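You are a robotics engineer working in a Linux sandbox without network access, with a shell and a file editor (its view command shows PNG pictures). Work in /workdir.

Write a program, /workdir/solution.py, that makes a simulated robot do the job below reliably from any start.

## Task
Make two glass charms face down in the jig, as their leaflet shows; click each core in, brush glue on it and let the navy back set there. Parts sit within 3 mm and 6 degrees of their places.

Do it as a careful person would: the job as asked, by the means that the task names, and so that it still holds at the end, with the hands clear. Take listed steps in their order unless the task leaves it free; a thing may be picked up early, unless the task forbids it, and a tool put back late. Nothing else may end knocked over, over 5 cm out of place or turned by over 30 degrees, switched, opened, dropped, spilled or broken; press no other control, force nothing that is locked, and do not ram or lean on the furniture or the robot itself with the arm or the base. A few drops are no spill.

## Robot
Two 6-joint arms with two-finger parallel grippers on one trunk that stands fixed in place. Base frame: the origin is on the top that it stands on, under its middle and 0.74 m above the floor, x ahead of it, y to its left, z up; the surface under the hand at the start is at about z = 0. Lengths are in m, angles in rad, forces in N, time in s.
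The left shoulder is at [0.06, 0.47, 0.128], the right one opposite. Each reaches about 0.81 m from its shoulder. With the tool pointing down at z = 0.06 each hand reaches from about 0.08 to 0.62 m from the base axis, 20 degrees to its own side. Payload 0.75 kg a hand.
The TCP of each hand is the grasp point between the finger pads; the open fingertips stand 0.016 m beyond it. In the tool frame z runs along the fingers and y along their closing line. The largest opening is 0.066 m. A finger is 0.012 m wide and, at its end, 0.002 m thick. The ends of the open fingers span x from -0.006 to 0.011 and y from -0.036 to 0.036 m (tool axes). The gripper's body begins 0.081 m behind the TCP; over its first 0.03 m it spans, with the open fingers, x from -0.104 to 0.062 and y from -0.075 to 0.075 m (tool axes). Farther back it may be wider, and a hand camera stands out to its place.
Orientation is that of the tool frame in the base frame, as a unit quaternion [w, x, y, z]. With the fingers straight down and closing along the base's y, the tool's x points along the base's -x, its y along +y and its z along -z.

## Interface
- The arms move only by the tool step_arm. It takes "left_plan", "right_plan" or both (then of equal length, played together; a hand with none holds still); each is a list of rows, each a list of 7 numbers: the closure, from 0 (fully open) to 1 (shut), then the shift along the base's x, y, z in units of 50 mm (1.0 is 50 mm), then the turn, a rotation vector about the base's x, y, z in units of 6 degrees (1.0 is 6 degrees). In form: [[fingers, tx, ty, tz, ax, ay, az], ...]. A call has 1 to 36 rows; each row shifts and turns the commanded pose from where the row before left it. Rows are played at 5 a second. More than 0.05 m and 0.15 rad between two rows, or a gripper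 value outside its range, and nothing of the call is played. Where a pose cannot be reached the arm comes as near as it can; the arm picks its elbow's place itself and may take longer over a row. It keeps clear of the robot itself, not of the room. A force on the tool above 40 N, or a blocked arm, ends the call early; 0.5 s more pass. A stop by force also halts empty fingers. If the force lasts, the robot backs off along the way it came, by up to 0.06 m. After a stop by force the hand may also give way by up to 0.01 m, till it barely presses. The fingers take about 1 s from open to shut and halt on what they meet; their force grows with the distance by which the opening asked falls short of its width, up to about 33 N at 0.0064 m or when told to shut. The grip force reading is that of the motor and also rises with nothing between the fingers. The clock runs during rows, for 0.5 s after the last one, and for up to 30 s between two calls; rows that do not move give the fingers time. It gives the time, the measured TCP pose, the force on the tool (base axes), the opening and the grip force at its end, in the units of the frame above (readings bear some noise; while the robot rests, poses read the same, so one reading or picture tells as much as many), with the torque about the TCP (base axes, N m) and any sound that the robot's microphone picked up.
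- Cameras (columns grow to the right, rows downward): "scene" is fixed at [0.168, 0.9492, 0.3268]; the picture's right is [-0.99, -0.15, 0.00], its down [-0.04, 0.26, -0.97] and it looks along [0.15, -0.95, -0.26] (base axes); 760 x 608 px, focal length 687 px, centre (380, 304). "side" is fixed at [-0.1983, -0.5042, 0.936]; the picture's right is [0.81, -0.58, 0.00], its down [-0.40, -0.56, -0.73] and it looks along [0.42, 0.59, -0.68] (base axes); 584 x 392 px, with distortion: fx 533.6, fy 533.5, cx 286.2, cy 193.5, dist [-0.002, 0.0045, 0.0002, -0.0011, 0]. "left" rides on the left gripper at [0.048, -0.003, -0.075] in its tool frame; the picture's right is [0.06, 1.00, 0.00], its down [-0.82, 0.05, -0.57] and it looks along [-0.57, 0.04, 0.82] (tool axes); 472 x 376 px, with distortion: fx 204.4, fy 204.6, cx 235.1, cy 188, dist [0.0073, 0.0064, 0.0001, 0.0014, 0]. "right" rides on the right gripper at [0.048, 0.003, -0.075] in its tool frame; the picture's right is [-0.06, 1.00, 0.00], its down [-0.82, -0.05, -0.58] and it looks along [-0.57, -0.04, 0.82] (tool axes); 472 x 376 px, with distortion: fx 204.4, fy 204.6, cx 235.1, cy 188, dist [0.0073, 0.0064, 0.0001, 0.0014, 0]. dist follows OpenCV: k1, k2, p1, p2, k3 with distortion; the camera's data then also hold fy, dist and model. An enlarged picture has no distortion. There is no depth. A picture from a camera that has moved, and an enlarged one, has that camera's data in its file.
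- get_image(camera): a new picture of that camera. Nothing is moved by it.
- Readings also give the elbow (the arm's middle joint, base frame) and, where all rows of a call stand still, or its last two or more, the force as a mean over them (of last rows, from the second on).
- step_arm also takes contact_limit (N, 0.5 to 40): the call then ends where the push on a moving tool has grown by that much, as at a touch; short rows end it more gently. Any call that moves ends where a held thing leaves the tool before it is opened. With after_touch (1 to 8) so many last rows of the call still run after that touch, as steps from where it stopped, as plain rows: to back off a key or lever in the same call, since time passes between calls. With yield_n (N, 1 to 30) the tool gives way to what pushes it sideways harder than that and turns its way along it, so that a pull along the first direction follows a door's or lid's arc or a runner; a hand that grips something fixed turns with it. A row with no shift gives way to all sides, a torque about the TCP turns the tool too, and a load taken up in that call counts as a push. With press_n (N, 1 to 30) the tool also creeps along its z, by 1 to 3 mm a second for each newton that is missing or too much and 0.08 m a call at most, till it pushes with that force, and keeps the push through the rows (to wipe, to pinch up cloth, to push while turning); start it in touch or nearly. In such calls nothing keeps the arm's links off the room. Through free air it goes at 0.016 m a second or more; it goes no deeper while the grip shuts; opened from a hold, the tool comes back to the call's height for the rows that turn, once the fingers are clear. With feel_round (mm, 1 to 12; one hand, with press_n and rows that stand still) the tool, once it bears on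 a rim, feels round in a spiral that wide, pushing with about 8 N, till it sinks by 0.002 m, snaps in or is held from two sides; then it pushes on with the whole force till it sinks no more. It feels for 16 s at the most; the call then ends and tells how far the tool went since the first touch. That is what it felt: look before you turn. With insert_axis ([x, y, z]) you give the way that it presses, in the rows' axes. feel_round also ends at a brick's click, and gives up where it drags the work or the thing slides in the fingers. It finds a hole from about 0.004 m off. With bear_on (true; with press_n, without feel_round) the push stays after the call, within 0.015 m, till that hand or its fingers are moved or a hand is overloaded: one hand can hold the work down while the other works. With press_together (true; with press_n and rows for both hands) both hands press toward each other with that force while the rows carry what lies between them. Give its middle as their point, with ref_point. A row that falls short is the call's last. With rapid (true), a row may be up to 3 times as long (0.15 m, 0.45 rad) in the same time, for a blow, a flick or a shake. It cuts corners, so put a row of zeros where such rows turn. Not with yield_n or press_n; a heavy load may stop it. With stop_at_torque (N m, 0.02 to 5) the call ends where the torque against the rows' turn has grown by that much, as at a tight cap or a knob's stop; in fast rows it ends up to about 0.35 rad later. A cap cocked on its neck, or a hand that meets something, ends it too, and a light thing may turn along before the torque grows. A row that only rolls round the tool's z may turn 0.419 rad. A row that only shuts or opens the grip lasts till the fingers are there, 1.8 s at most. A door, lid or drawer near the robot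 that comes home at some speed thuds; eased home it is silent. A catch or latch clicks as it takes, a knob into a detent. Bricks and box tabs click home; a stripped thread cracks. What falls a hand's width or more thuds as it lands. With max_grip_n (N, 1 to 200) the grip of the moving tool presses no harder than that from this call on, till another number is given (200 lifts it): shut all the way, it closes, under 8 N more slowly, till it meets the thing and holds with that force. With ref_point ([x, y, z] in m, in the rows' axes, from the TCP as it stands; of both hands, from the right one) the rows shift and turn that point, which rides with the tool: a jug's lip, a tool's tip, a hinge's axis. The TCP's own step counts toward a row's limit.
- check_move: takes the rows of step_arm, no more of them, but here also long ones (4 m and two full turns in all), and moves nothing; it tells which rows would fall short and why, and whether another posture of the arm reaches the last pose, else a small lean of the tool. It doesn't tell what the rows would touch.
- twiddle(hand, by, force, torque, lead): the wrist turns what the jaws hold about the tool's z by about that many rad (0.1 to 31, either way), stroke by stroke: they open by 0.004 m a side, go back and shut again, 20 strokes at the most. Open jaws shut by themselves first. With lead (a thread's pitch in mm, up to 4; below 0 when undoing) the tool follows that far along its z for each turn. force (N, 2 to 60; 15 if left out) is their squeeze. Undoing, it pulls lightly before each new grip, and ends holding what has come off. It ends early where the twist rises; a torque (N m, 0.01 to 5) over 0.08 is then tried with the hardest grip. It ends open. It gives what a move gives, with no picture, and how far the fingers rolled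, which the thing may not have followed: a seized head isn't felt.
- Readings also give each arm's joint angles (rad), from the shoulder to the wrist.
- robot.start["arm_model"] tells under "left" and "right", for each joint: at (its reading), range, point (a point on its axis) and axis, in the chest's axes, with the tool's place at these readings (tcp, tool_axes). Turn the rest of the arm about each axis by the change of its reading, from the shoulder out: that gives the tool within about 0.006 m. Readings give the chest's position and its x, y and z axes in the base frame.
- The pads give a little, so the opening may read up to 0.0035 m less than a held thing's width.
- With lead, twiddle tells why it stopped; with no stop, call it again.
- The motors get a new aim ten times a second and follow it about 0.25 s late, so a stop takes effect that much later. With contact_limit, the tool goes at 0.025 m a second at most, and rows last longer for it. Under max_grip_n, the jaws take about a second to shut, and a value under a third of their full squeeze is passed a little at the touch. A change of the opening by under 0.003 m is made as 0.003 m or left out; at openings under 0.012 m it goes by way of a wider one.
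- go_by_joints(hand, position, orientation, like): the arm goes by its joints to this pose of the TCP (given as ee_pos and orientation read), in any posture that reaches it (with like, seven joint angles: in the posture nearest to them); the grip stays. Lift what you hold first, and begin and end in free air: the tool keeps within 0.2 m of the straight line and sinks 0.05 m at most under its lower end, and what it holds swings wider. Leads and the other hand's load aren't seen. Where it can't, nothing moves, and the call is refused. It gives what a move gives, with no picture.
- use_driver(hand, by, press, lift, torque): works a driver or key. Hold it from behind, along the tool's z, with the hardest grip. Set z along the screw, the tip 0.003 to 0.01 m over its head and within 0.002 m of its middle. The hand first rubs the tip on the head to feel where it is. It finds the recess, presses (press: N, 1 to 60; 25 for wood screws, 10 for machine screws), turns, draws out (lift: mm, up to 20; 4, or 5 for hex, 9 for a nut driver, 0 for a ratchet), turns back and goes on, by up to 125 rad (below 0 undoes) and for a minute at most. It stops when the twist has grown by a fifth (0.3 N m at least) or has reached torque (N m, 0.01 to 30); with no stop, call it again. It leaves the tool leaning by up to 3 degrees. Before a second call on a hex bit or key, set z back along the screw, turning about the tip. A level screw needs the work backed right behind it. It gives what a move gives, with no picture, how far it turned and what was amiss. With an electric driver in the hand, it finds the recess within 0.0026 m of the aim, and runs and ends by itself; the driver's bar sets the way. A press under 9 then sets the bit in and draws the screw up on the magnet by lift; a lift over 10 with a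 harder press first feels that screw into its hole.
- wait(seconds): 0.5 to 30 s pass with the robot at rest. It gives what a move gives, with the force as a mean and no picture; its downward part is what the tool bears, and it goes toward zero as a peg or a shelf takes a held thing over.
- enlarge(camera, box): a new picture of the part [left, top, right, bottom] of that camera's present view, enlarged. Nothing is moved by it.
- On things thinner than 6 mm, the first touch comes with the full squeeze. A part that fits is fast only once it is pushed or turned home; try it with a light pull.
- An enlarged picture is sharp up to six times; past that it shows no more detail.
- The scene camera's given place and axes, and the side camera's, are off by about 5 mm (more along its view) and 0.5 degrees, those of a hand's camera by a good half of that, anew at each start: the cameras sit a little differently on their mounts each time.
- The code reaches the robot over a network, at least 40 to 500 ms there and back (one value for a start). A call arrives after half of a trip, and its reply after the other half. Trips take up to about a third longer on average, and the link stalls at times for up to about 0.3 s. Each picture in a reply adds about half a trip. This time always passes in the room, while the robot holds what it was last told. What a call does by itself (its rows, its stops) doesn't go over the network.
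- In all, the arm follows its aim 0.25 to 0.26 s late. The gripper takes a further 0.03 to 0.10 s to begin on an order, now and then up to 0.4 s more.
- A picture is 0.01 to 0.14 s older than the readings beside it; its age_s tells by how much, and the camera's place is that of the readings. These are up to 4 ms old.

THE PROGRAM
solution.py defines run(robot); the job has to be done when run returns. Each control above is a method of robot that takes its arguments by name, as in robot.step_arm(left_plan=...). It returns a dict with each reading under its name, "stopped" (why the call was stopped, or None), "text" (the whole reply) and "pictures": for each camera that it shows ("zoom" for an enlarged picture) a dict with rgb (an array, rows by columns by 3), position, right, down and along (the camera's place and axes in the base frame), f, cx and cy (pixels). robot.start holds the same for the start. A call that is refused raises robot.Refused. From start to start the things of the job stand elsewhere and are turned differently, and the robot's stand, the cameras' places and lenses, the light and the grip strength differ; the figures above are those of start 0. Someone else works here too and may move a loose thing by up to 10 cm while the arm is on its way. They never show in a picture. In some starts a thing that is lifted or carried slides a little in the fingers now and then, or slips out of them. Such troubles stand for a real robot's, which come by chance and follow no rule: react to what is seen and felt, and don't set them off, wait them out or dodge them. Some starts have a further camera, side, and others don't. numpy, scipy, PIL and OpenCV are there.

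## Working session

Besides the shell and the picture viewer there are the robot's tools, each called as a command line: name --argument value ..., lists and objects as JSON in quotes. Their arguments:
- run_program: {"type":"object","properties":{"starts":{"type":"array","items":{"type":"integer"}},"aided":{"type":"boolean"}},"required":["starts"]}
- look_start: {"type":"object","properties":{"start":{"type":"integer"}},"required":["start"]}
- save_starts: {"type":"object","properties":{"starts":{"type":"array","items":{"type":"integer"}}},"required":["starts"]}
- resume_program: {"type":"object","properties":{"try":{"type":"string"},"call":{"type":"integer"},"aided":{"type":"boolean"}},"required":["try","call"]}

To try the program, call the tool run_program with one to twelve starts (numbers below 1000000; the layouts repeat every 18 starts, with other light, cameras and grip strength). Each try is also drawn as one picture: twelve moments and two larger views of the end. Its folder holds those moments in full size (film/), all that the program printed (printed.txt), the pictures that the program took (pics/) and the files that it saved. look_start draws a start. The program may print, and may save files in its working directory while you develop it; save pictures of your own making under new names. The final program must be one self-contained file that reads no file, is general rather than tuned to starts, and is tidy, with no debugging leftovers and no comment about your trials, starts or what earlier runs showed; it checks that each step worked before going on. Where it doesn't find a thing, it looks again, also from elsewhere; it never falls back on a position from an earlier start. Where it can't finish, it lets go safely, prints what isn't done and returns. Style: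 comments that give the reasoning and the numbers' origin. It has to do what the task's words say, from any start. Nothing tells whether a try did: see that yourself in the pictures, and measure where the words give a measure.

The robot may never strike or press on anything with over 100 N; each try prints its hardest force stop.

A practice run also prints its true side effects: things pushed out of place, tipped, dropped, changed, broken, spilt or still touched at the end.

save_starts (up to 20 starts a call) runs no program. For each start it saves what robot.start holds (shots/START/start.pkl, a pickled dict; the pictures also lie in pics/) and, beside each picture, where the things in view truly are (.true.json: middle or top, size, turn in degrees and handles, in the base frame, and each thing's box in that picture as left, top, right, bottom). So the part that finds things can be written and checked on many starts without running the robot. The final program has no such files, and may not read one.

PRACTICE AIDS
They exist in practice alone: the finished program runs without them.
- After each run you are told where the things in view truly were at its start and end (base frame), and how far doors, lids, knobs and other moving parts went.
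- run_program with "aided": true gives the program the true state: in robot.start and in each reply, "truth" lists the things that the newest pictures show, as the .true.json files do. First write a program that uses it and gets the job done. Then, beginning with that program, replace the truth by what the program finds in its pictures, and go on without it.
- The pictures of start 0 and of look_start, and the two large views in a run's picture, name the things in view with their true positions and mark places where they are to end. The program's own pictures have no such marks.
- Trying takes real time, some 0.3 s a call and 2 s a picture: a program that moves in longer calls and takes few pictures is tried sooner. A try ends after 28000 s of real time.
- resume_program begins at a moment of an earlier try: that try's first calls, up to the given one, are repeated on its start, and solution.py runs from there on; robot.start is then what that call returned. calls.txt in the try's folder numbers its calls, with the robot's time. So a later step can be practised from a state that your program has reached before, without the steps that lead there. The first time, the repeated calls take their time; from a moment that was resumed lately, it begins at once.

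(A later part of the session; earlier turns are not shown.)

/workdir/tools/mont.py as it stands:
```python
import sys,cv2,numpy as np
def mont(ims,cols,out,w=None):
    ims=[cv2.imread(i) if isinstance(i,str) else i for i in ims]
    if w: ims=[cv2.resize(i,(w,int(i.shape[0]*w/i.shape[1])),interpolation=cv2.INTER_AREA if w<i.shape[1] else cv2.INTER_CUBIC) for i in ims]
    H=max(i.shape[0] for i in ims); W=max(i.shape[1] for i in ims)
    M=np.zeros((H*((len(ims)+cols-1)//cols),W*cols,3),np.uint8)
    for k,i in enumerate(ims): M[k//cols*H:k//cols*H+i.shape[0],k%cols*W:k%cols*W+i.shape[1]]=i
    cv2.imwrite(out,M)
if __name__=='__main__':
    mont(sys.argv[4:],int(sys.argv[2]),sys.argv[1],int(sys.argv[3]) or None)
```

run_program --starts '[128,129,130,131,132,133,134,135,136,137,138,139]'

```text
start 128: the program ran to its end; ended at 1127 s after 426 calls; force stops 0; side effects: none; picture: runs/110_start128/film.png
truly, at the start (base frame, m): brass bezel middle [0.177, 0.315, 0.006], turned 99.0 degrees; glass cabochon middle [0.215, 0.418, 0.018], turned -83.0 degrees; picture disc middle [0.304, 0.359, 0.019], turned -83.0 degrees; navy card back middle [0.375, 0.368, 0.019], turned -83.0 degrees; brass bezel middle [0.2, 0.001, 0.004], turned 162.0 degrees; glass cabochon middle [0.304, -0.028, 0.018], turned -93.0 degrees; picture disc middle [0.387, 0.038, 0.019], turned -93.0 degrees; navy card back middle [0.459, 0.035, 0.019], turned -93.0 degrees; inked core middle [0.295, 0.428, 0.02], turned -83.0 degrees; inked core middle [0.384, -0.032, 0.02], turned -93.0 degrees; album page middle [0.425, -0.501, 0.017], turned -90.0 degrees; album page middle [0.425, -0.413, 0.017], turned -90.0 degrees; nut board middle [0.295, -0.475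, 0.004], turned -90.0 degrees; album front cover middle [0.425, -0.325, 0.018], turned -90.0 degrees; page board middle [0.425, -0.325, 0.008], turned -90.0 degrees; sample charm middle [0.368, 0.438, 0.014], turned -83.0 degrees
truly, at the end (base frame, m): brass bezel middle [0.344, 0.251, 0.024], turned -89.0 degrees; glass cabochon middle [0.334, 0.251, 0.02], turned -90.0 degrees; picture disc middle [0.335, 0.251, 0.024], turned -90.0 degrees; navy card back middle [0.333, 0.252, 0.028], turned -90.0 degrees; brass bezel middle [0.343, 0.17, 0.024], turned -88.0 degrees; glass cabochon middle [0.334, 0.17, 0.02], turned -88.0 degrees; picture disc middle [0.334, 0.17, 0.024], turned -89.0 degrees; navy card back middle [0.334, 0.171, 0.028], turned -89.0 degrees; inked core middle [0.335, 0.251, 0.026], turned -90.0 degrees; inked core middle [0.334, 0.17, 0.026], turned -89.0 degrees; album page middle [0.425, -0.501, 0.017], turned -90.0 degrees; album page middle [0.425, -0.413, 0.017], turned -90.0 degrees; nut board middle [0.295, -0.475, 0.004], turned -90.0 degrees; album front cover middle [0.425, -0.325, 0.018], turned -90.0 degrees; left layer board middle [0.294, 0.393, 0.009], turned -83.0 degrees; page board middle [0.425, -0.325, 0.008], turned -90.0 degrees
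Trouble: the held thing has left the fingers.
Done: both charms are made.

start 129: the program ran to its end; ended at 2096 s after 845 calls; force stops 0; side effects: none; picture: runs/110_start129/film.png
truly, at the start (base frame, m): brass bezel middle [0.108, 0.164, 0.004], turned -178.0 degrees; glass cabochon middle [0.207, 0.392, 0.018], turned -69.0 degrees; picture disc middle [0.307, 0.355, 0.019], turned -69.0 degrees; navy card back middle [0.374, 0.381, 0.019], turned -69.0 degrees; brass bezel middle [0.411, 0.147, 0.004], turned -1.0 degrees; glass cabochon middle [0.235, -0.088, 0.018], turned -74.0 degrees; picture disc middle [0.293, 0.002, 0.019], turned -74.0 degrees; navy card back middle [0.362, 0.021, 0.019], turned -74.0 degrees; inked core middle [0.281, 0.421, 0.02], turned -69.0 degrees; inked core middle [0.312, -0.066, 0.02], turned -74.0 degrees; album page middle [0.375, -0.463, 0.017], turned -90.0 degrees; album page middle [0.375, -0.551, 0.017], turned -90.0 degrees; album front cover middle [0.375, -0.375, 0.018], turned -90.0 degrees; album leaflet middle [0.559, -0.375, 0.133], turned -90.0 degrees; page board middle [0.375, -0.375, 0.008], turned -90.0 degrees; album page middle [0.375, -0.287, 0.017], turned -90.0 degrees
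truly, at the end (base frame, m): brass bezel middle [0.294, 0.2, 0.024], turned -90.0 degrees; glass cabochon middle [0.284, 0.2, 0.02], turned -89.0 degrees; picture disc middle [0.284, 0.2, 0.024], turned -90.0 degrees; navy card back middle [0.284, 0.2, 0.028], turned -90.0 degrees; brass bezel middle [0.293, 0.121, 0.024], turned -88.0 degrees; glass cabochon middle [0.284, 0.12, 0.02], turned -89.0 degrees; picture disc middle [0.284, 0.12, 0.024], turned -90.0 degrees; navy card back middle [0.284, 0.121, 0.028], turned -90.0 degrees; inked core middle [0.284, 0.2, 0.026], turned -90.0 degrees; inked core middle [0.284, 0.12, 0.026], turned -89.0 degrees; album page middle [0.375, -0.463, 0.017], turned -90.0 degrees; album page middle [0.375, -0.551, 0.017], turned -90.0 degrees; album front cover middle [0.375, -0.375, 0.018], turned -90.0 degrees; album leaflet middle [0.559, -0.375, 0.133], turned -90.0 degrees; page board middle [0.375, -0.375, 0.008], turned -90.0 degrees; nut board middle [0.245, -0.525, 0.004], turned -90.0 degrees
Trouble: the right bezel isn't where it was.
Trouble: the held thing has left the fingers.
Trouble: the left back isn't in the bezel.
Trouble: the held thing has left the fingers.
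Trouble: the left back isn't in the bezel.
Trouble: the held thing has left the fingers.
Trouble: the glue on the left core has stood too long.
Done: both charms are made.

start 130: the program ran to its end; ended at 1304 s after 441 calls; force stops 0; side effects: none; picture: runs/110_start130/film.png
truly, at the start (base frame, m): brass bezel middle [0.219, 0.258, 0.006], turned 138.0 degrees; glass cabochon middle [0.237, 0.388, 0.018], turned -72.0 degrees; picture disc middle [0.335, 0.345, 0.019], turned -72.0 degrees; navy card back middle [0.403, 0.367, 0.019], turned -72.0 degrees; brass bezel middle [0.441, 0.119, 0.004], turned -45.0 degrees; glass cabochon middle [0.311, -0.063, 0.018], turned -89.0 degrees; picture disc middle [0.39, 0.009, 0.019], turned -89.0 degrees; navy card back middle [0.462, 0.01, 0.019], turned -89.0 degrees; inked core middle [0.314, 0.412, 0.02], turned -72.0 degrees; inked core middle [0.391, -0.061, 0.02], turned -89.0 degrees; album page middle [0.425, -0.463, 0.017], turned -90.0 degrees; album page middle [0.425, -0.551, 0.017], turned -90.0 degrees; album front cover middle [0.425, -0.375, 0.018], turned -90.0 degrees; page board middle [0.425, -0.375, 0.008], turned -90.0 degrees; nut board middle [0.295, -0.525, 0.004], turned -90.0 degrees; album back cover middle [0.285, -0.375, 0.012], turned -90.0 degrees
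truly, at the end (base frame, m): brass bezel middle [0.344, 0.201, 0.024], turned -88.0 degrees; glass cabochon middle [0.335, 0.201, 0.02], turned -89.0 degrees; picture disc middle [0.335, 0.201, 0.024], turned -90.0 degrees; navy card back middle [0.334, 0.201, 0.028], turned -90.0 degrees; brass bezel middle [0.345, 0.119, 0.024], turned -91.0 degrees; glass cabochon middle [0.335, 0.12, 0.02], turned -89.0 degrees; picture disc middle [0.335, 0.119, 0.024], turned -91.0 degrees; navy card back middle [0.335, 0.121, 0.028], turned -90.0 degrees; inked core middle [0.335, 0.201, 0.026], turned -90.0 degrees; inked core middle [0.335, 0.12, 0.026], turned -90.0 degrees; album page middle [0.425, -0.463, 0.017], turned -90.0 degrees; album page middle [0.425, -0.551, 0.017], turned -90.0 degrees; album front cover middle [0.425, -0.375, 0.018], turned -90.0 degrees; page board middle [0.425, -0.375, 0.008], turned -90.0 degrees; nut board middle [0.295, -0.525, 0.004], turned -90.0 degrees; album back cover middle [0.285, -0.375, 0.012], turned -90.0 degrees
Done: both charms are made.

start 131: the program ran to its end; ended at 1535 s after 540 calls; force stops 0; side effects: none; picture: runs/110_start131/film.png
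truly, at the start (base frame, m): brass bezel middle [0.169, 0.304, 0.008], turned 74.0 degrees; glass cabochon middle [0.226, 0.405, 0.018], turned -103.0 degrees; picture disc middle [0.288, 0.319, 0.019], turned -103.0 degrees; navy card back middle [0.358, 0.302, 0.019], turned -103.0 degrees; brass bezel middle [0.387, 0.141, 0.004], turned -44.0 degrees; glass cabochon middle [0.229, -0.065, 0.018], turned -96.0 degrees; picture disc middle [0.316, -0.003, 0.019], turned -96.0 degrees; navy card back middle [0.387, -0.011, 0.019], turned -96.0 degrees; inked core middle [0.304, 0.387, 0.02], turned -103.0 degrees; inked core middle [0.309, -0.073, 0.02], turned -96.0 degrees; album page middle [0.375, -0.463, 0.017], turned -90.0 degrees; album page middle [0.375, -0.551, 0.017], turned -90.0 degrees; album front cover middle [0.375, -0.375, 0.018], turned -90.0 degrees; album leaflet middle [0.559, -0.375, 0.133], turned -90.0 degrees; page board middle [0.375, -0.375, 0.008], turned -90.0 degrees; nut board middle [0.245, -0.525, 0.004], turned -90.0 degrees
truly, at the end (base frame, m): brass bezel middle [0.294, 0.201, 0.024], turned -87.0 degrees; glass cabochon middle [0.284, 0.2, 0.02], turned -89.0 degrees; picture disc middle [0.284, 0.2, 0.024], turned -89.0 degrees; navy card back middle [0.284, 0.201, 0.028], turned -89.0 degrees; brass bezel middle [0.294, 0.12, 0.024], turned -91.0 degrees; glass cabochon middle [0.284, 0.121, 0.02], turned -90.0 degrees; picture disc middle [0.284, 0.12, 0.024], turned -89.0 degrees; navy card back middle [0.285, 0.121, 0.028], turned -89.0 degrees; inked core middle [0.284, 0.2, 0.026], turned -89.0 degrees; inked core middle [0.284, 0.12, 0.026], turned -89.0 degrees; album page middle [0.375, -0.463, 0.017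], turned -90.0 degrees; album page middle [0.375, -0.551, 0.017], turned -90.0 degrees; album front cover middle [0.375, -0.375, 0.018], turned -90.0 degrees; album leaflet middle [0.559, -0.375, 0.133], turned -90.0 degrees; page board middle [0.375, -0.375, 0.008], turned -90.0 degrees; left layer board middle [0.291, 0.354, 0.009], turned -103.0 degrees
Trouble: the back needs another grip.
Trouble: the glue on the right core has stood too long.
Done: both charms are made.

start 132: the program ran to its end; ended at 1273 s after 462 calls; force stops 0; side effects: none; picture: runs/110_start132/film.png
truly, at the start (base frame, m): brass bezel middle [0.405, 0.185, 0.004], turned -65.0 degrees; glass cabochon middle [0.187, 0.374, 0.018], turned -88.0 degrees; picture disc middle [0.269, 0.307, 0.019], turned -88.0 degrees; navy card back middle [0.341, 0.309, 0.019], turned -88.0 degrees; brass bezel middle [0.379, -0.065, 0.008], turned -175.0 degrees; glass cabochon middle [0.18, -0.086, 0.018], turned -80.0 degrees; picture disc middle [0.247, -0.004, 0.019], turned -80.0 degrees; navy card back middle [0.318, 0.009, 0.019], turned -80.0 degrees; inked core middle [0.267, 0.377, 0.02], turned -88.0 degrees; inked core middle [0.259, -0.073, 0.02], turned -80.0 degrees; album page middle [0.375, -0.463, 0.017], turned -90.0 degrees; album page middle [0.375, -0.551, 0.017], turned -90.0 degrees; album front cover middle [0.375, -0.375, 0.018], turned -90.0 degrees; album leaflet middle [0.559, -0.375, 0.133], turned -90.0 degrees; page board middle [0.375, -0.375, 0.008], turned -90.0 degrees; nut board middle [0.245, -0.525, 0.004], turned -90.0 degrees
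truly, at the end (base frame, m): brass bezel middle [0.294, 0.201, 0.024], turned -90.0 degrees; glass cabochon middle [0.285, 0.201, 0.02], turned -89.0 degrees; picture disc middle [0.285, 0.201, 0.024], turned -89.0 degrees; navy card back middle [0.284, 0.201, 0.028], turned -90.0 degrees; brass bezel middle [0.294, 0.121, 0.024], turned -90.0 degrees; glass cabochon middle [0.285, 0.121, 0.02], turned -90.0 degrees; picture disc middle [0.285, 0.121, 0.024], turned -90.0 degrees; navy card back middle [0.284, 0.121, 0.028], turned -89.0 degrees; inked core middle [0.285, 0.201, 0.026], turned -89.0 degrees; inked core middle [0.285, 0.121, 0.026], turned -90.0 degrees; album page middle [0.375, -0.463, 0.017], turned -90.0 degrees; album page middle [0.375, -0.551, 0.017], turned -90.0 degrees; album front cover middle [0.375, -0.375, 0.018], turned -90.0 degrees; album leaflet middle [0.559, -0.375, 0.133], turned -90.0 degrees; page board middle [0.375, -0.375, 0.008], turned -90.0 degrees; left layer board middle [0.263, 0.342, 0.009], turned -88.0 degrees
Trouble: the held thing has left the fingers.
Done: both charms are made.

start 133: the program ran to its end; ended at 480 s after 189 calls; force stops 0; side effects: none; picture: runs/110_start133/film.png
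truly, at the start (base frame, m): brass bezel middle [0.403, 0.253, 0.004], turned -39.0 degrees; glass cabochon middle [0.202, 0.436, 0.018], turned -87.0 degrees; picture disc middle [0.285, 0.37, 0.019], turned -87.0 degrees; navy card back middle [0.357, 0.373, 0.019], turned -87.0 degrees; brass bezel middle [0.284, -0.033, 0.012], turned 48.0 degrees; glass cabochon middle [0.194, -0.042, 0.018], turned -109.0 degrees; picture disc middle [0.292, -0.002, 0.019], turned -109.0 degrees; navy card back middle [0.361, -0.026, 0.019], turned -109.0 degrees; inked core middle [0.282, 0.44, 0.02], turned -87.0 degrees; inked core middle [0.27, -0.068, 0.02], turned -109.0 degrees; album page middle [0.375, -0.463, 0.017], turned -90.0 degrees; album page middle [0.375, -0.551, 0.017], turned -90.0 degrees; album front cover middle [0.375, -0.375, 0.018], turned -90.0 degrees; album leaflet middle [0.559, -0.375, 0.133], turned -90.0 degrees; page board middle [0.375, -0.375, 0.008], turned -90.0 degrees; nut board middle [0.245, -0.525, 0.004], turned -90.0 degrees
truly, at the end (base frame, m): brass bezel middle [0.294, 0.201, 0.024], turned -88.0 degrees; glass cabochon middle [0.346, 0.162, 0.004], turned -162.0 degrees; picture disc middle [0.285, 0.37, 0.019], turned -87.0 degrees; navy card back middle [0.357, 0.373, 0.019], turned -87.0 degrees; brass bezel middle [0.295, 0.12, 0.024], turned -87.0 degrees; glass cabochon middle [0.194, -0.043, 0.018], turned -109.0 degrees; picture disc middle [0.292, -0.002, 0.019], turned -109.0 degrees; navy card back middle [0.361, -0.026, 0.019], turned -109.0 degrees; inked core middle [0.282, 0.44, 0.02], turned -87.0 degrees; inked core middle [0.27, -0.068, 0.02], turned -109.0 degrees; album page middle [0.375, -0.463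, 0.017], turned -90.0 degrees; album page middle [0.375, -0.551, 0.017], turned -90.0 degrees; album front cover middle [0.375, -0.375, 0.018], turned -90.0 degrees; charm leaflet middle [0.571, 0.18, 0.133], turned -89.0 degrees; album leaflet middle [0.559, -0.375, 0.133], turned -90.0 degrees; page board middle [0.375, -0.375, 0.008], turned -90.0 degrees
Trouble: the held thing has left the fingers.
Trouble: the left glass isn't in the bezel.
Not done, because the glass can't be put down: laying the left glass, laying the right glass, laying the left picture, laying the right picture, laying the left core, clicking the left core in, laying the right core, clicking the right core in, gluing the left back on, gluing the right back on, checking the left bezel, checking the right bezel, letting the glue set.

start 134: the program ran to its end; ended at 1309 s after 442 calls; force stops 0; side effects: none; picture: runs/110_start134/film.png
truly, at the start (base frame, m): brass bezel middle [0.463, 0.216, 0.004], turned -27.0 degrees; glass cabochon middle [0.276, 0.457, 0.018], turned -111.0 degrees; picture disc middle [0.326, 0.363, 0.019], turned -111.0 degrees; navy card back middle [0.393, 0.337, 0.019], turned -111.0 degrees; brass bezel middle [0.267, 0.132, 0.004], turned -153.0 degrees; glass cabochon middle [0.228, -0.057, 0.018], turned -95.0 degrees; picture disc middle [0.314, 0.006, 0.019], turned -95.0 degrees; navy card back middle [0.386, 0.0, 0.019], turned -95.0 degrees; inked core middle [0.351, 0.428, 0.02], turned -111.0 degrees; inked core middle [0.308, -0.064, 0.02], turned -95.0 degrees; album page middle [0.425, -0.463, 0.017], turned -90.0 degrees; album page middle [0.425, -0.551, 0.017], turned -90.0 degrees; album front cover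 middle [0.425, -0.375, 0.018], turned -90.0 degrees; page board middle [0.425, -0.375, 0.008], turned -90.0 degrees; nut board middle [0.295, -0.525, 0.004], turned -90.0 degrees; album back cover middle [0.285, -0.375, 0.012], turned -90.0 degrees
truly, at the end (base frame, m): brass bezel middle [0.344, 0.2, 0.024], turned -92.0 degrees; glass cabochon middle [0.334, 0.2, 0.02], turned -89.0 degrees; picture disc middle [0.334, 0.2, 0.024], turned -89.0 degrees; navy card back middle [0.335, 0.2, 0.028], turned -90.0 degrees; brass bezel middle [0.344, 0.12, 0.024], turned -91.0 degrees; glass cabochon middle [0.335, 0.12, 0.02], turned -90.0 degrees; picture disc middle [0.335, 0.12, 0.024], turned -90.0 degrees; navy card back middle [0.335, 0.12, 0.028], turned -90.0 degrees; inked core middle [0.335, 0.201, 0.026], turned -90.0 degrees; inked core middle [0.335, 0.121, 0.026], turned -90.0 degrees; album page middle [0.425, -0.463, 0.017], turned -90.0 degrees; album page middle [0.425, -0.551, 0.017], turned -90.0 degrees; album front cover middle [0.425, -0.375, 0.018], turned -90.0 degrees; page board middle [0.425, -0.375, 0.008], turned -90.0 degrees; nut board middle [0.295, -0.525, 0.004], turned -90.0 degrees; album back cover middle [0.285, -0.375, 0.012], turned -90.0 degrees
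Done: both charms are made.

start 135: the program ran to its end; ended at 1258 s after 432 calls; force stops 0; side effects: none; picture: runs/110_start135/film.png
truly, at the start (base frame, m): brass bezel middle [0.415, 0.097, 0.004], turned 91.0 degrees; glass cabochon middle [0.17, 0.351, 0.018], turned -77.0 degrees; picture disc middle [0.264, 0.3, 0.019], turned -77.0 degrees; navy card back middle [0.334, 0.317, 0.019], turned -77.0 degrees; brass bezel middle [0.2, 0.191, 0.004], turned 62.0 degrees; glass cabochon middle [0.235, -0.08, 0.018], turned -83.0 degrees; picture disc middle [0.306, -0.001, 0.019], turned -83.0 degrees; navy card back middle [0.378, 0.008, 0.019], turned -83.0 degrees; inked core middle [0.248, 0.369, 0.02], turned -77.0 degrees; inked core middle [0.315, -0.07, 0.02], turned -83.0 degrees; brush glue middle [0.379, -0.063, 0.068], turned -83.0 degrees; right layer board middle [0.306, -0.036, 0.022], turned -83.0 degrees; spine strap middle [0.235, -0.199, 0.021], turned -90.0 degrees; album page middle [0.375, -0.199, 0.017], turned -90.0 degrees; trim board middle [0.235, -0.225, 0.008], turned -90.0 degrees; flower medallion middle [0.235, -0.249, 0.02], turned -90.0 degrees
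truly, at the end (base frame, m): brass bezel middle [0.294, 0.12, 0.024], turned -90.0 degrees; glass cabochon middle [0.284, 0.2, 0.02], turned -90.0 degrees; picture disc middle [0.284, 0.2, 0.024], turned -91.0 degrees; navy card back middle [0.284, 0.201, 0.028], turned -90.0 degrees; brass bezel middle [0.294, 0.201, 0.024], turned -89.0 degrees; glass cabochon middle [0.284, 0.12, 0.02], turned -91.0 degrees; picture disc middle [0.285, 0.12, 0.024], turned -90.0 degrees; navy card back middle [0.284, 0.121, 0.028], turned -89.0 degrees; inked core middle [0.284, 0.2, 0.026], turned -90.0 degrees; inked core middle [0.284, 0.12, 0.026], turned -91.0 degrees; left layer board middle [0.251, 0.333, 0.009], turned -77.0 degrees; album front cover middle [0.375, -0.375, 0.018], turned -90.0 degrees; album page middle [0.375, -0.463, 0.017], turned -90.0 degrees; page board middle [0.375, -0.375, 0.008], turned -90.0 degrees; sample charm middle [0.32, 0.385, 0.014], turned -77.0 degrees; album page middle [0.375, -0.287, 0.017], turned -90.0 degrees
Done: both charms are made.

start 136: the program ran to its end; ended at 1309 s after 498 calls; force stops 0; side effects: none; picture: runs/110_start136/film.png
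truly, at the start (base frame, m): brass bezel middle [0.408, 0.092, 0.004], turned -137.0 degrees; glass cabochon middle [0.212, 0.45, 0.018], turned -88.0 degrees; picture disc middle [0.294, 0.383, 0.019], turned -88.0 degrees; navy card back middle [0.366, 0.385, 0.019], turned -88.0 degrees; brass bezel middle [0.144, 0.102, 0.004], turned 92.0 degrees; glass cabochon middle [0.25, -0.08, 0.018], turned -90.0 degrees; picture disc middle [0.33, -0.01, 0.019], turned -90.0 degrees; navy card back middle [0.402, -0.01, 0.019], turned -90.0 degrees; inked core middle [0.292, 0.453, 0.02], turned -88.0 degrees; inked core middle [0.33, -0.08, 0.02], turned -90.0 degrees; album page middle [0.375, -0.463, 0.017], turned -90.0 degrees; album page middle [0.375, -0.551, 0.017], turned -90.0 degrees; album front cover middle [0.375, -0.375, 0.018], turned -90.0 degrees; album leaflet middle [0.559, -0.375, 0.133], turned -90.0 degrees; page board middle [0.375, -0.375, 0.008], turned -90.0 degrees; nut board middle [0.245, -0.525, 0.004], turned -90.0 degrees
truly, at the end (base frame, m): brass bezel middle [0.295, 0.12, 0.024], turned -89.0 degrees; glass cabochon middle [0.284, 0.2, 0.02], turned -90.0 degrees; picture disc middle [0.284, 0.2, 0.024], turned -91.0 degrees; navy card back middle [0.285, 0.2, 0.028], turned -89.0 degrees; brass bezel middle [0.294, 0.201, 0.024], turned -88.0 degrees; glass cabochon middle [0.285, 0.12, 0.02], turned -61.0 degrees; picture disc middle [0.285, 0.12, 0.024], turned -89.0 degrees; navy card back middle [0.285, 0.12, 0.028], turned -89.0 degrees; inked core middle [0.284, 0.2, 0.026], turned -89.0 degrees; inked core middle [0.285, 0.12, 0.026], turned -89.0 degrees; album page middle [0.375, -0.463, 0.017], turned -90.0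 degrees; album page middle [0.375, -0.551, 0.017], turned -90.0 degrees; album front cover middle [0.375, -0.375, 0.018], turned -90.0 degrees; album leaflet middle [0.559, -0.375, 0.133], turned -90.0 degrees; page board middle [0.375, -0.375, 0.008], turned -90.0 degrees; nut board middle [0.245, -0.525, 0.004], turned -90.0 degrees
Trouble: the held thing has left the fingers.
Trouble: the right glass isn't in the bezel.
Trouble: the held thing has left the fingers.
Trouble: the left picture didn't lie right.
Done: both charms are made.

start 137: the program ran to its end; ended at 695 s after 295 calls; force stops 0; side effects: none; picture: runs/110_start137/film.png
truly, at the start (base frame, m): brass bezel middle [0.248, 0.277, 0.004], turned -47.0 degrees; glass cabochon middle [0.247, 0.465, 0.018], turned -100.0 degrees; picture disc middle [0.313, 0.382, 0.019], turned -100.0 degrees; navy card back middle [0.383, 0.369, 0.019], turned -100.0 degrees; brass bezel middle [0.385, 0.131, 0.004], turned 32.0 degrees; glass cabochon middle [0.241, -0.089, 0.018], turned -90.0 degrees; picture disc middle [0.321, -0.02, 0.019], turned -90.0 degrees; navy card back middle [0.393, -0.02, 0.019], turned -90.0 degrees; inked core middle [0.325, 0.451, 0.02], turned -100.0 degrees; inked core middle [0.321, -0.09, 0.02], turned -90.0 degrees; album page middle [0.375, -0.463, 0.017], turned -90.0 degrees; album page middle [0.375, -0.551, 0.017], turned -90.0 degrees; album front cover middle [0.375, -0.375, 0.018], turned -90.0 degrees; album leaflet middle [0.559, -0.375, 0.133], turned -90.0 degrees; page board middle [0.375, -0.375, 0.008], turned -90.0 degrees; nut board middle [0.245, -0.525, 0.004], turned -90.0 degrees
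truly, at the end (base frame, m): brass bezel middle [0.295, 0.2, 0.024], turned -90.0 degrees; glass cabochon middle [0.285, 0.2, 0.02], turned -90.0 degrees; picture disc middle [0.285, 0.2, 0.024], turned -89.0 degrees; navy card back middle [0.383, 0.369, 0.019], turned -100.0 degrees; brass bezel middle [0.295, 0.12, 0.024], turned -88.0 degrees; glass cabochon middle [0.286, 0.12, 0.02], turned -88.0 degrees; picture disc middle [0.285, 0.119, 0.024], turned -90.0 degrees; navy card back middle [0.393, -0.02, 0.019], turned -90.0 degrees; inked core middle [0.289, 0.203, 0.029], turned -89.0 degrees; inked core middle [0.321, -0.09, 0.02], turned -90.0 degrees; album page middle [0.375, -0.463, 0.017], turned -90.0 degrees; left layer board middle [0.314, 0.417, 0.009], turned -100.0 degrees; album page middle [0.375, -0.551, 0.017], turned -90.0 degrees; album front cover middle [0.375, -0.375, 0.018], turned -90.0 degrees; album leaflet middle [0.559, -0.375, 0.133], turned -90.0 degrees; page board middle [0.375, -0.375, 0.008], turned -90.0 degrees
Trouble: the left bezel lies askew.
Trouble: the held thing has left the fingers.
Trouble: the left core isn't in the bezel.
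Not done, because there is no room to slide a disc: laying the left core, clicking the left core in, laying the right core, clicking the right core in, gluing the left back on, gluing the right back on, checking the left bezel, checking the right bezel, letting the glue set.

start 138: the program ran to its end; ended at 1483 s after 542 calls; force stops 0; side effects: none; picture: runs/110_start138/film.png
truly, at the start (base frame, m): brass bezel middle [0.375, 0.475, 0.004], turned 80.0 degrees; glass cabochon middle [0.253, 0.374, 0.018], turned -84.0 degrees; picture disc middle [0.34, 0.313, 0.019], turned -84.0 degrees; navy card back middle [0.412, 0.321, 0.019], turned -84.0 degrees; brass bezel middle [0.152, -0.032, 0.004], turned 145.0 degrees; glass cabochon middle [0.253, -0.093, 0.018], turned -91.0 degrees; picture disc middle [0.334, -0.024, 0.019], turned -91.0 degrees; navy card back middle [0.406, -0.024, 0.019], turned -91.0 degrees; inked core middle [0.333, 0.383, 0.02], turned -84.0 degrees; inked core middle [0.333, -0.094, 0.02], turned -91.0 degrees; album page middle [0.375, -0.463, 0.017], turned -90.0 degrees; album page middle [0.375, -0.551, 0.017], turned -90.0 degrees; album front cover middle [0.375, -0.375, 0.018], turned -90.0 degrees; album leaflet middle [0.559, -0.375, 0.133], turned -90.0 degrees; page board middle [0.375, -0.375, 0.008], turned -90.0 degrees; nut board middle [0.245, -0.525, 0.004], turned -90.0 degrees
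truly, at the end (base frame, m): brass bezel middle [0.294, 0.2, 0.024], turned -90.0 degrees; glass cabochon middle [0.284, 0.2, 0.02], turned -90.0 degrees; picture disc middle [0.284, 0.201, 0.024], turned -91.0 degrees; navy card back middle [0.284, 0.2, 0.028], turned -90.0 degrees; brass bezel middle [0.294, 0.12, 0.024], turned -91.0 degrees; glass cabochon middle [0.284, 0.121, 0.02], turned -91.0 degrees; picture disc middle [0.284, 0.121, 0.024], turned -91.0 degrees; navy card back middle [0.285, 0.12, 0.028], turned -90.0 degrees; inked core middle [0.284, 0.2, 0.026], turned -90.0 degrees; inked core middle [0.284, 0.12, 0.026], turned -90.0 degrees; album page middle [0.375, -0.463, 0.017], turned -90.0 degrees; album page middle [0.375, -0.551, 0.017], turned -90.0 degrees; album front cover middle [0.375, -0.375, 0.018], turned -90.0 degrees; album leaflet middle [0.559, -0.375, 0.133], turned -90.0 degrees; page board middle [0.375, -0.375, 0.008], turned -90.0 degrees; nut board middle [0.245, -0.525, 0.004], turned -90.0 degrees
Trouble: the held thing has left the fingers.
Trouble: the right bezel isn't where it was.
Trouble: the held thing has left the fingers.
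Trouble: the left picture isn't in the bezel.
Done: both charms are made.

start 139: the program ran to its end; ended at 1250 s after 460 calls; force stops 0; side effects: none; picture: runs/110_start139/film.png
truly, at the start (base frame, m): brass bezel middle [0.141, 0.134, 0.004], turned -50.0 degrees; glass cabochon middle [0.241, 0.447, 0.018], turned -100.0 degrees; picture disc middle [0.308, 0.364, 0.019], turned -100.0 degrees; navy card back middle [0.379, 0.352, 0.019], turned -100.0 degrees; brass bezel middle [0.389, 0.154, 0.004], turned 173.0 degrees; glass cabochon middle [0.125, -0.07, 0.018], turned -90.0 degrees; picture disc middle [0.206, -0.001, 0.019], turned -90.0 degrees; navy card back middle [0.278, -0.002, 0.019], turned -90.0 degrees; inked core middle [0.32, 0.433, 0.02], turned -100.0 degrees; inked core middle [0.205, -0.071, 0.02], turned -90.0 degrees; brush glue middle [0.27, -0.071, 0.068], turned -90.0 degrees; right layer board middle [0.2, -0.036, 0.022], turned -90.0 degrees; left layer board middle [0.309, 0.4, 0.009], turned -100.0 degrees; sample charm middle [0.393, 0.421, 0.014], turned -100.0 degrees; spine strap middle [0.235, -0.199, 0.021], turned -90.0 degrees; album page middle [0.375, -0.199, 0.017], turned -90.0 degrees
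truly, at the end (base frame, m): brass bezel middle [0.294, 0.12, 0.024], turned -91.0 degrees; picture disc middle [0.285, 0.202, 0.024], turned -89.0 degrees; navy card back middle [0.286, 0.201, 0.028], turned -90.0 degrees; brass bezel middle [0.294, 0.202, 0.024], turned -87.0 degrees; glass cabochon middle [0.285, 0.12, 0.02], turned -90.0 degrees; picture disc middle [0.284, 0.12, 0.024], turned -90.0 degrees; navy card back middle [0.285, 0.121, 0.028], turned -89.0 degrees; inked core middle [0.285, 0.201, 0.026], turned -90.0 degrees; inked core middle [0.284, 0.12, 0.026], turned -90.0 degrees; album front cover middle [0.375, -0.375, 0.018], turned -90.0 degrees; album page middle [0.375, -0.463, 0.017], turned -90.0 degrees; page board middle [0.375, -0.375, 0.008], turned -90.0 degrees; album page middle [0.375, -0.287, 0.017], turned -90.0 degrees; album back cover middle [0.235, -0.375, 0.012], turned -90.0 degrees; album leaflet middle [0.559, -0.375, 0.133], turned -90.0 degrees; album page middle [0.375, -0.551, 0.017], turned -90.0 degrees
Trouble: the left bezel lies askew.
Done: both charms are made.
```

```bash
cd /workdir; A=runs/110_start133/pics; B=runs/110_start137/pics; ls $A | grep png | tail -12 | tr '\n' ' '; echo; ls $B | grep png | tail -12 | tr '\n' ' '; python tools/mont.py /tmp/m1.png 4 400 $(ls $A/*.png | tail -4) $(ls $B/*.png | tail -4); tail -12 runs/110_start133/calls.txt | tr '\n' ';'
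```

```text
187_zoom.png 190_left.png 192_left.png 194_left.png 196_left.png 198_left.png 200_left.png 203_zoom.png 205_zoom.png 207_zoom.png 209_zoom.png 214_zoom.png 
315_zoom.png 317_zoom.png 319_zoom.png 322_zoom.png 324_zoom.png 326_zoom.png 328_zoom.png 330_zoom.png 332_zoom.png 334_zoom.png 336_zoom.png 339_zoom.png 178 437.1 s step_arm;179 442.0 s step_arm;180 446.9 s step_arm;181 451.8 s step_arm;182 456.7 s step_arm;183 459.3 s step_arm;184 461.8 s step_arm;185 463.7 s step_arm;186 468.6 s step_arm;187 473.5 s step_arm;188 474.8 s step_arm;189 479.6 s step_arm;
```

View /tmp/m1.png

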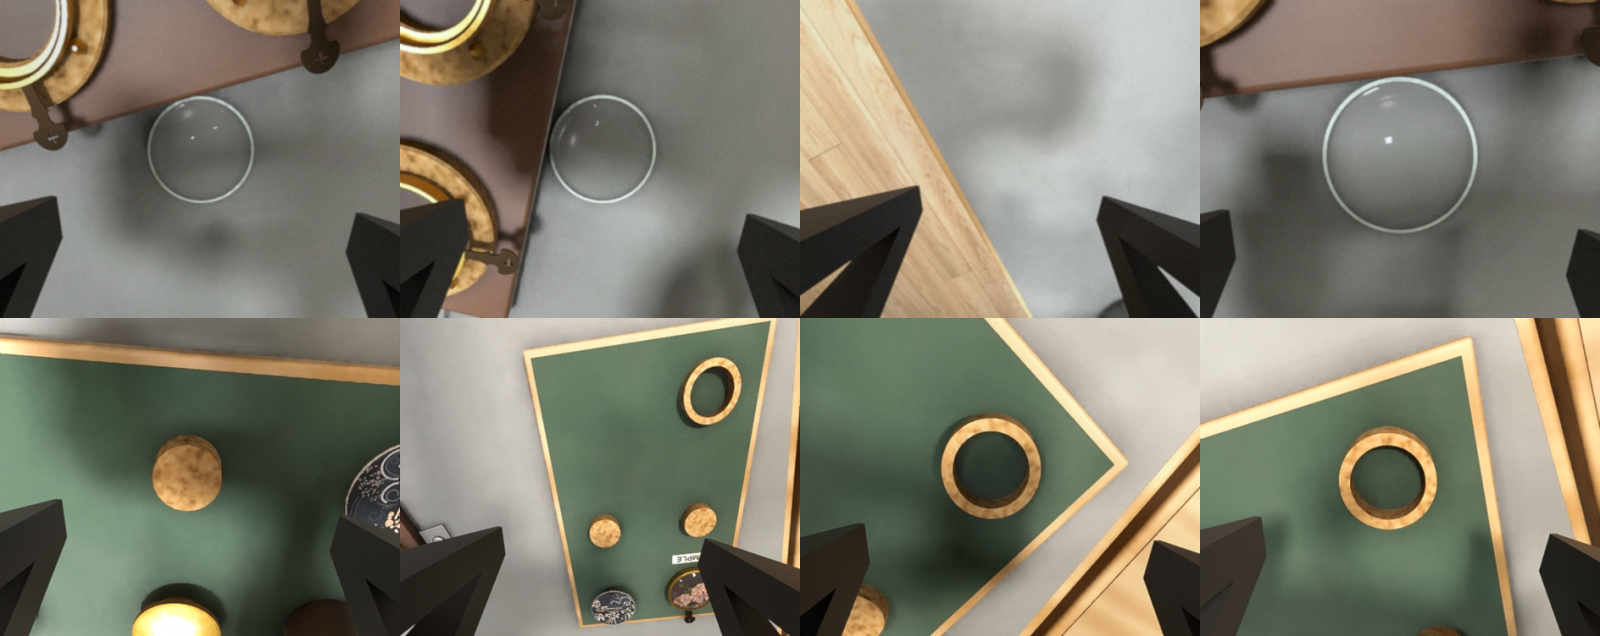

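save_starts --starts '[133,137]'

```text
shots/133: start.pkl, pics/000_scene.true.json, pics/000_right.true.json, pics/000_left.true.json, pics/000_side.true.json
shots/137: start.pkl, pics/000_scene.true.json, pics/000_right.true.json, pics/000_left.true.json, pics/000_side.true.json
```

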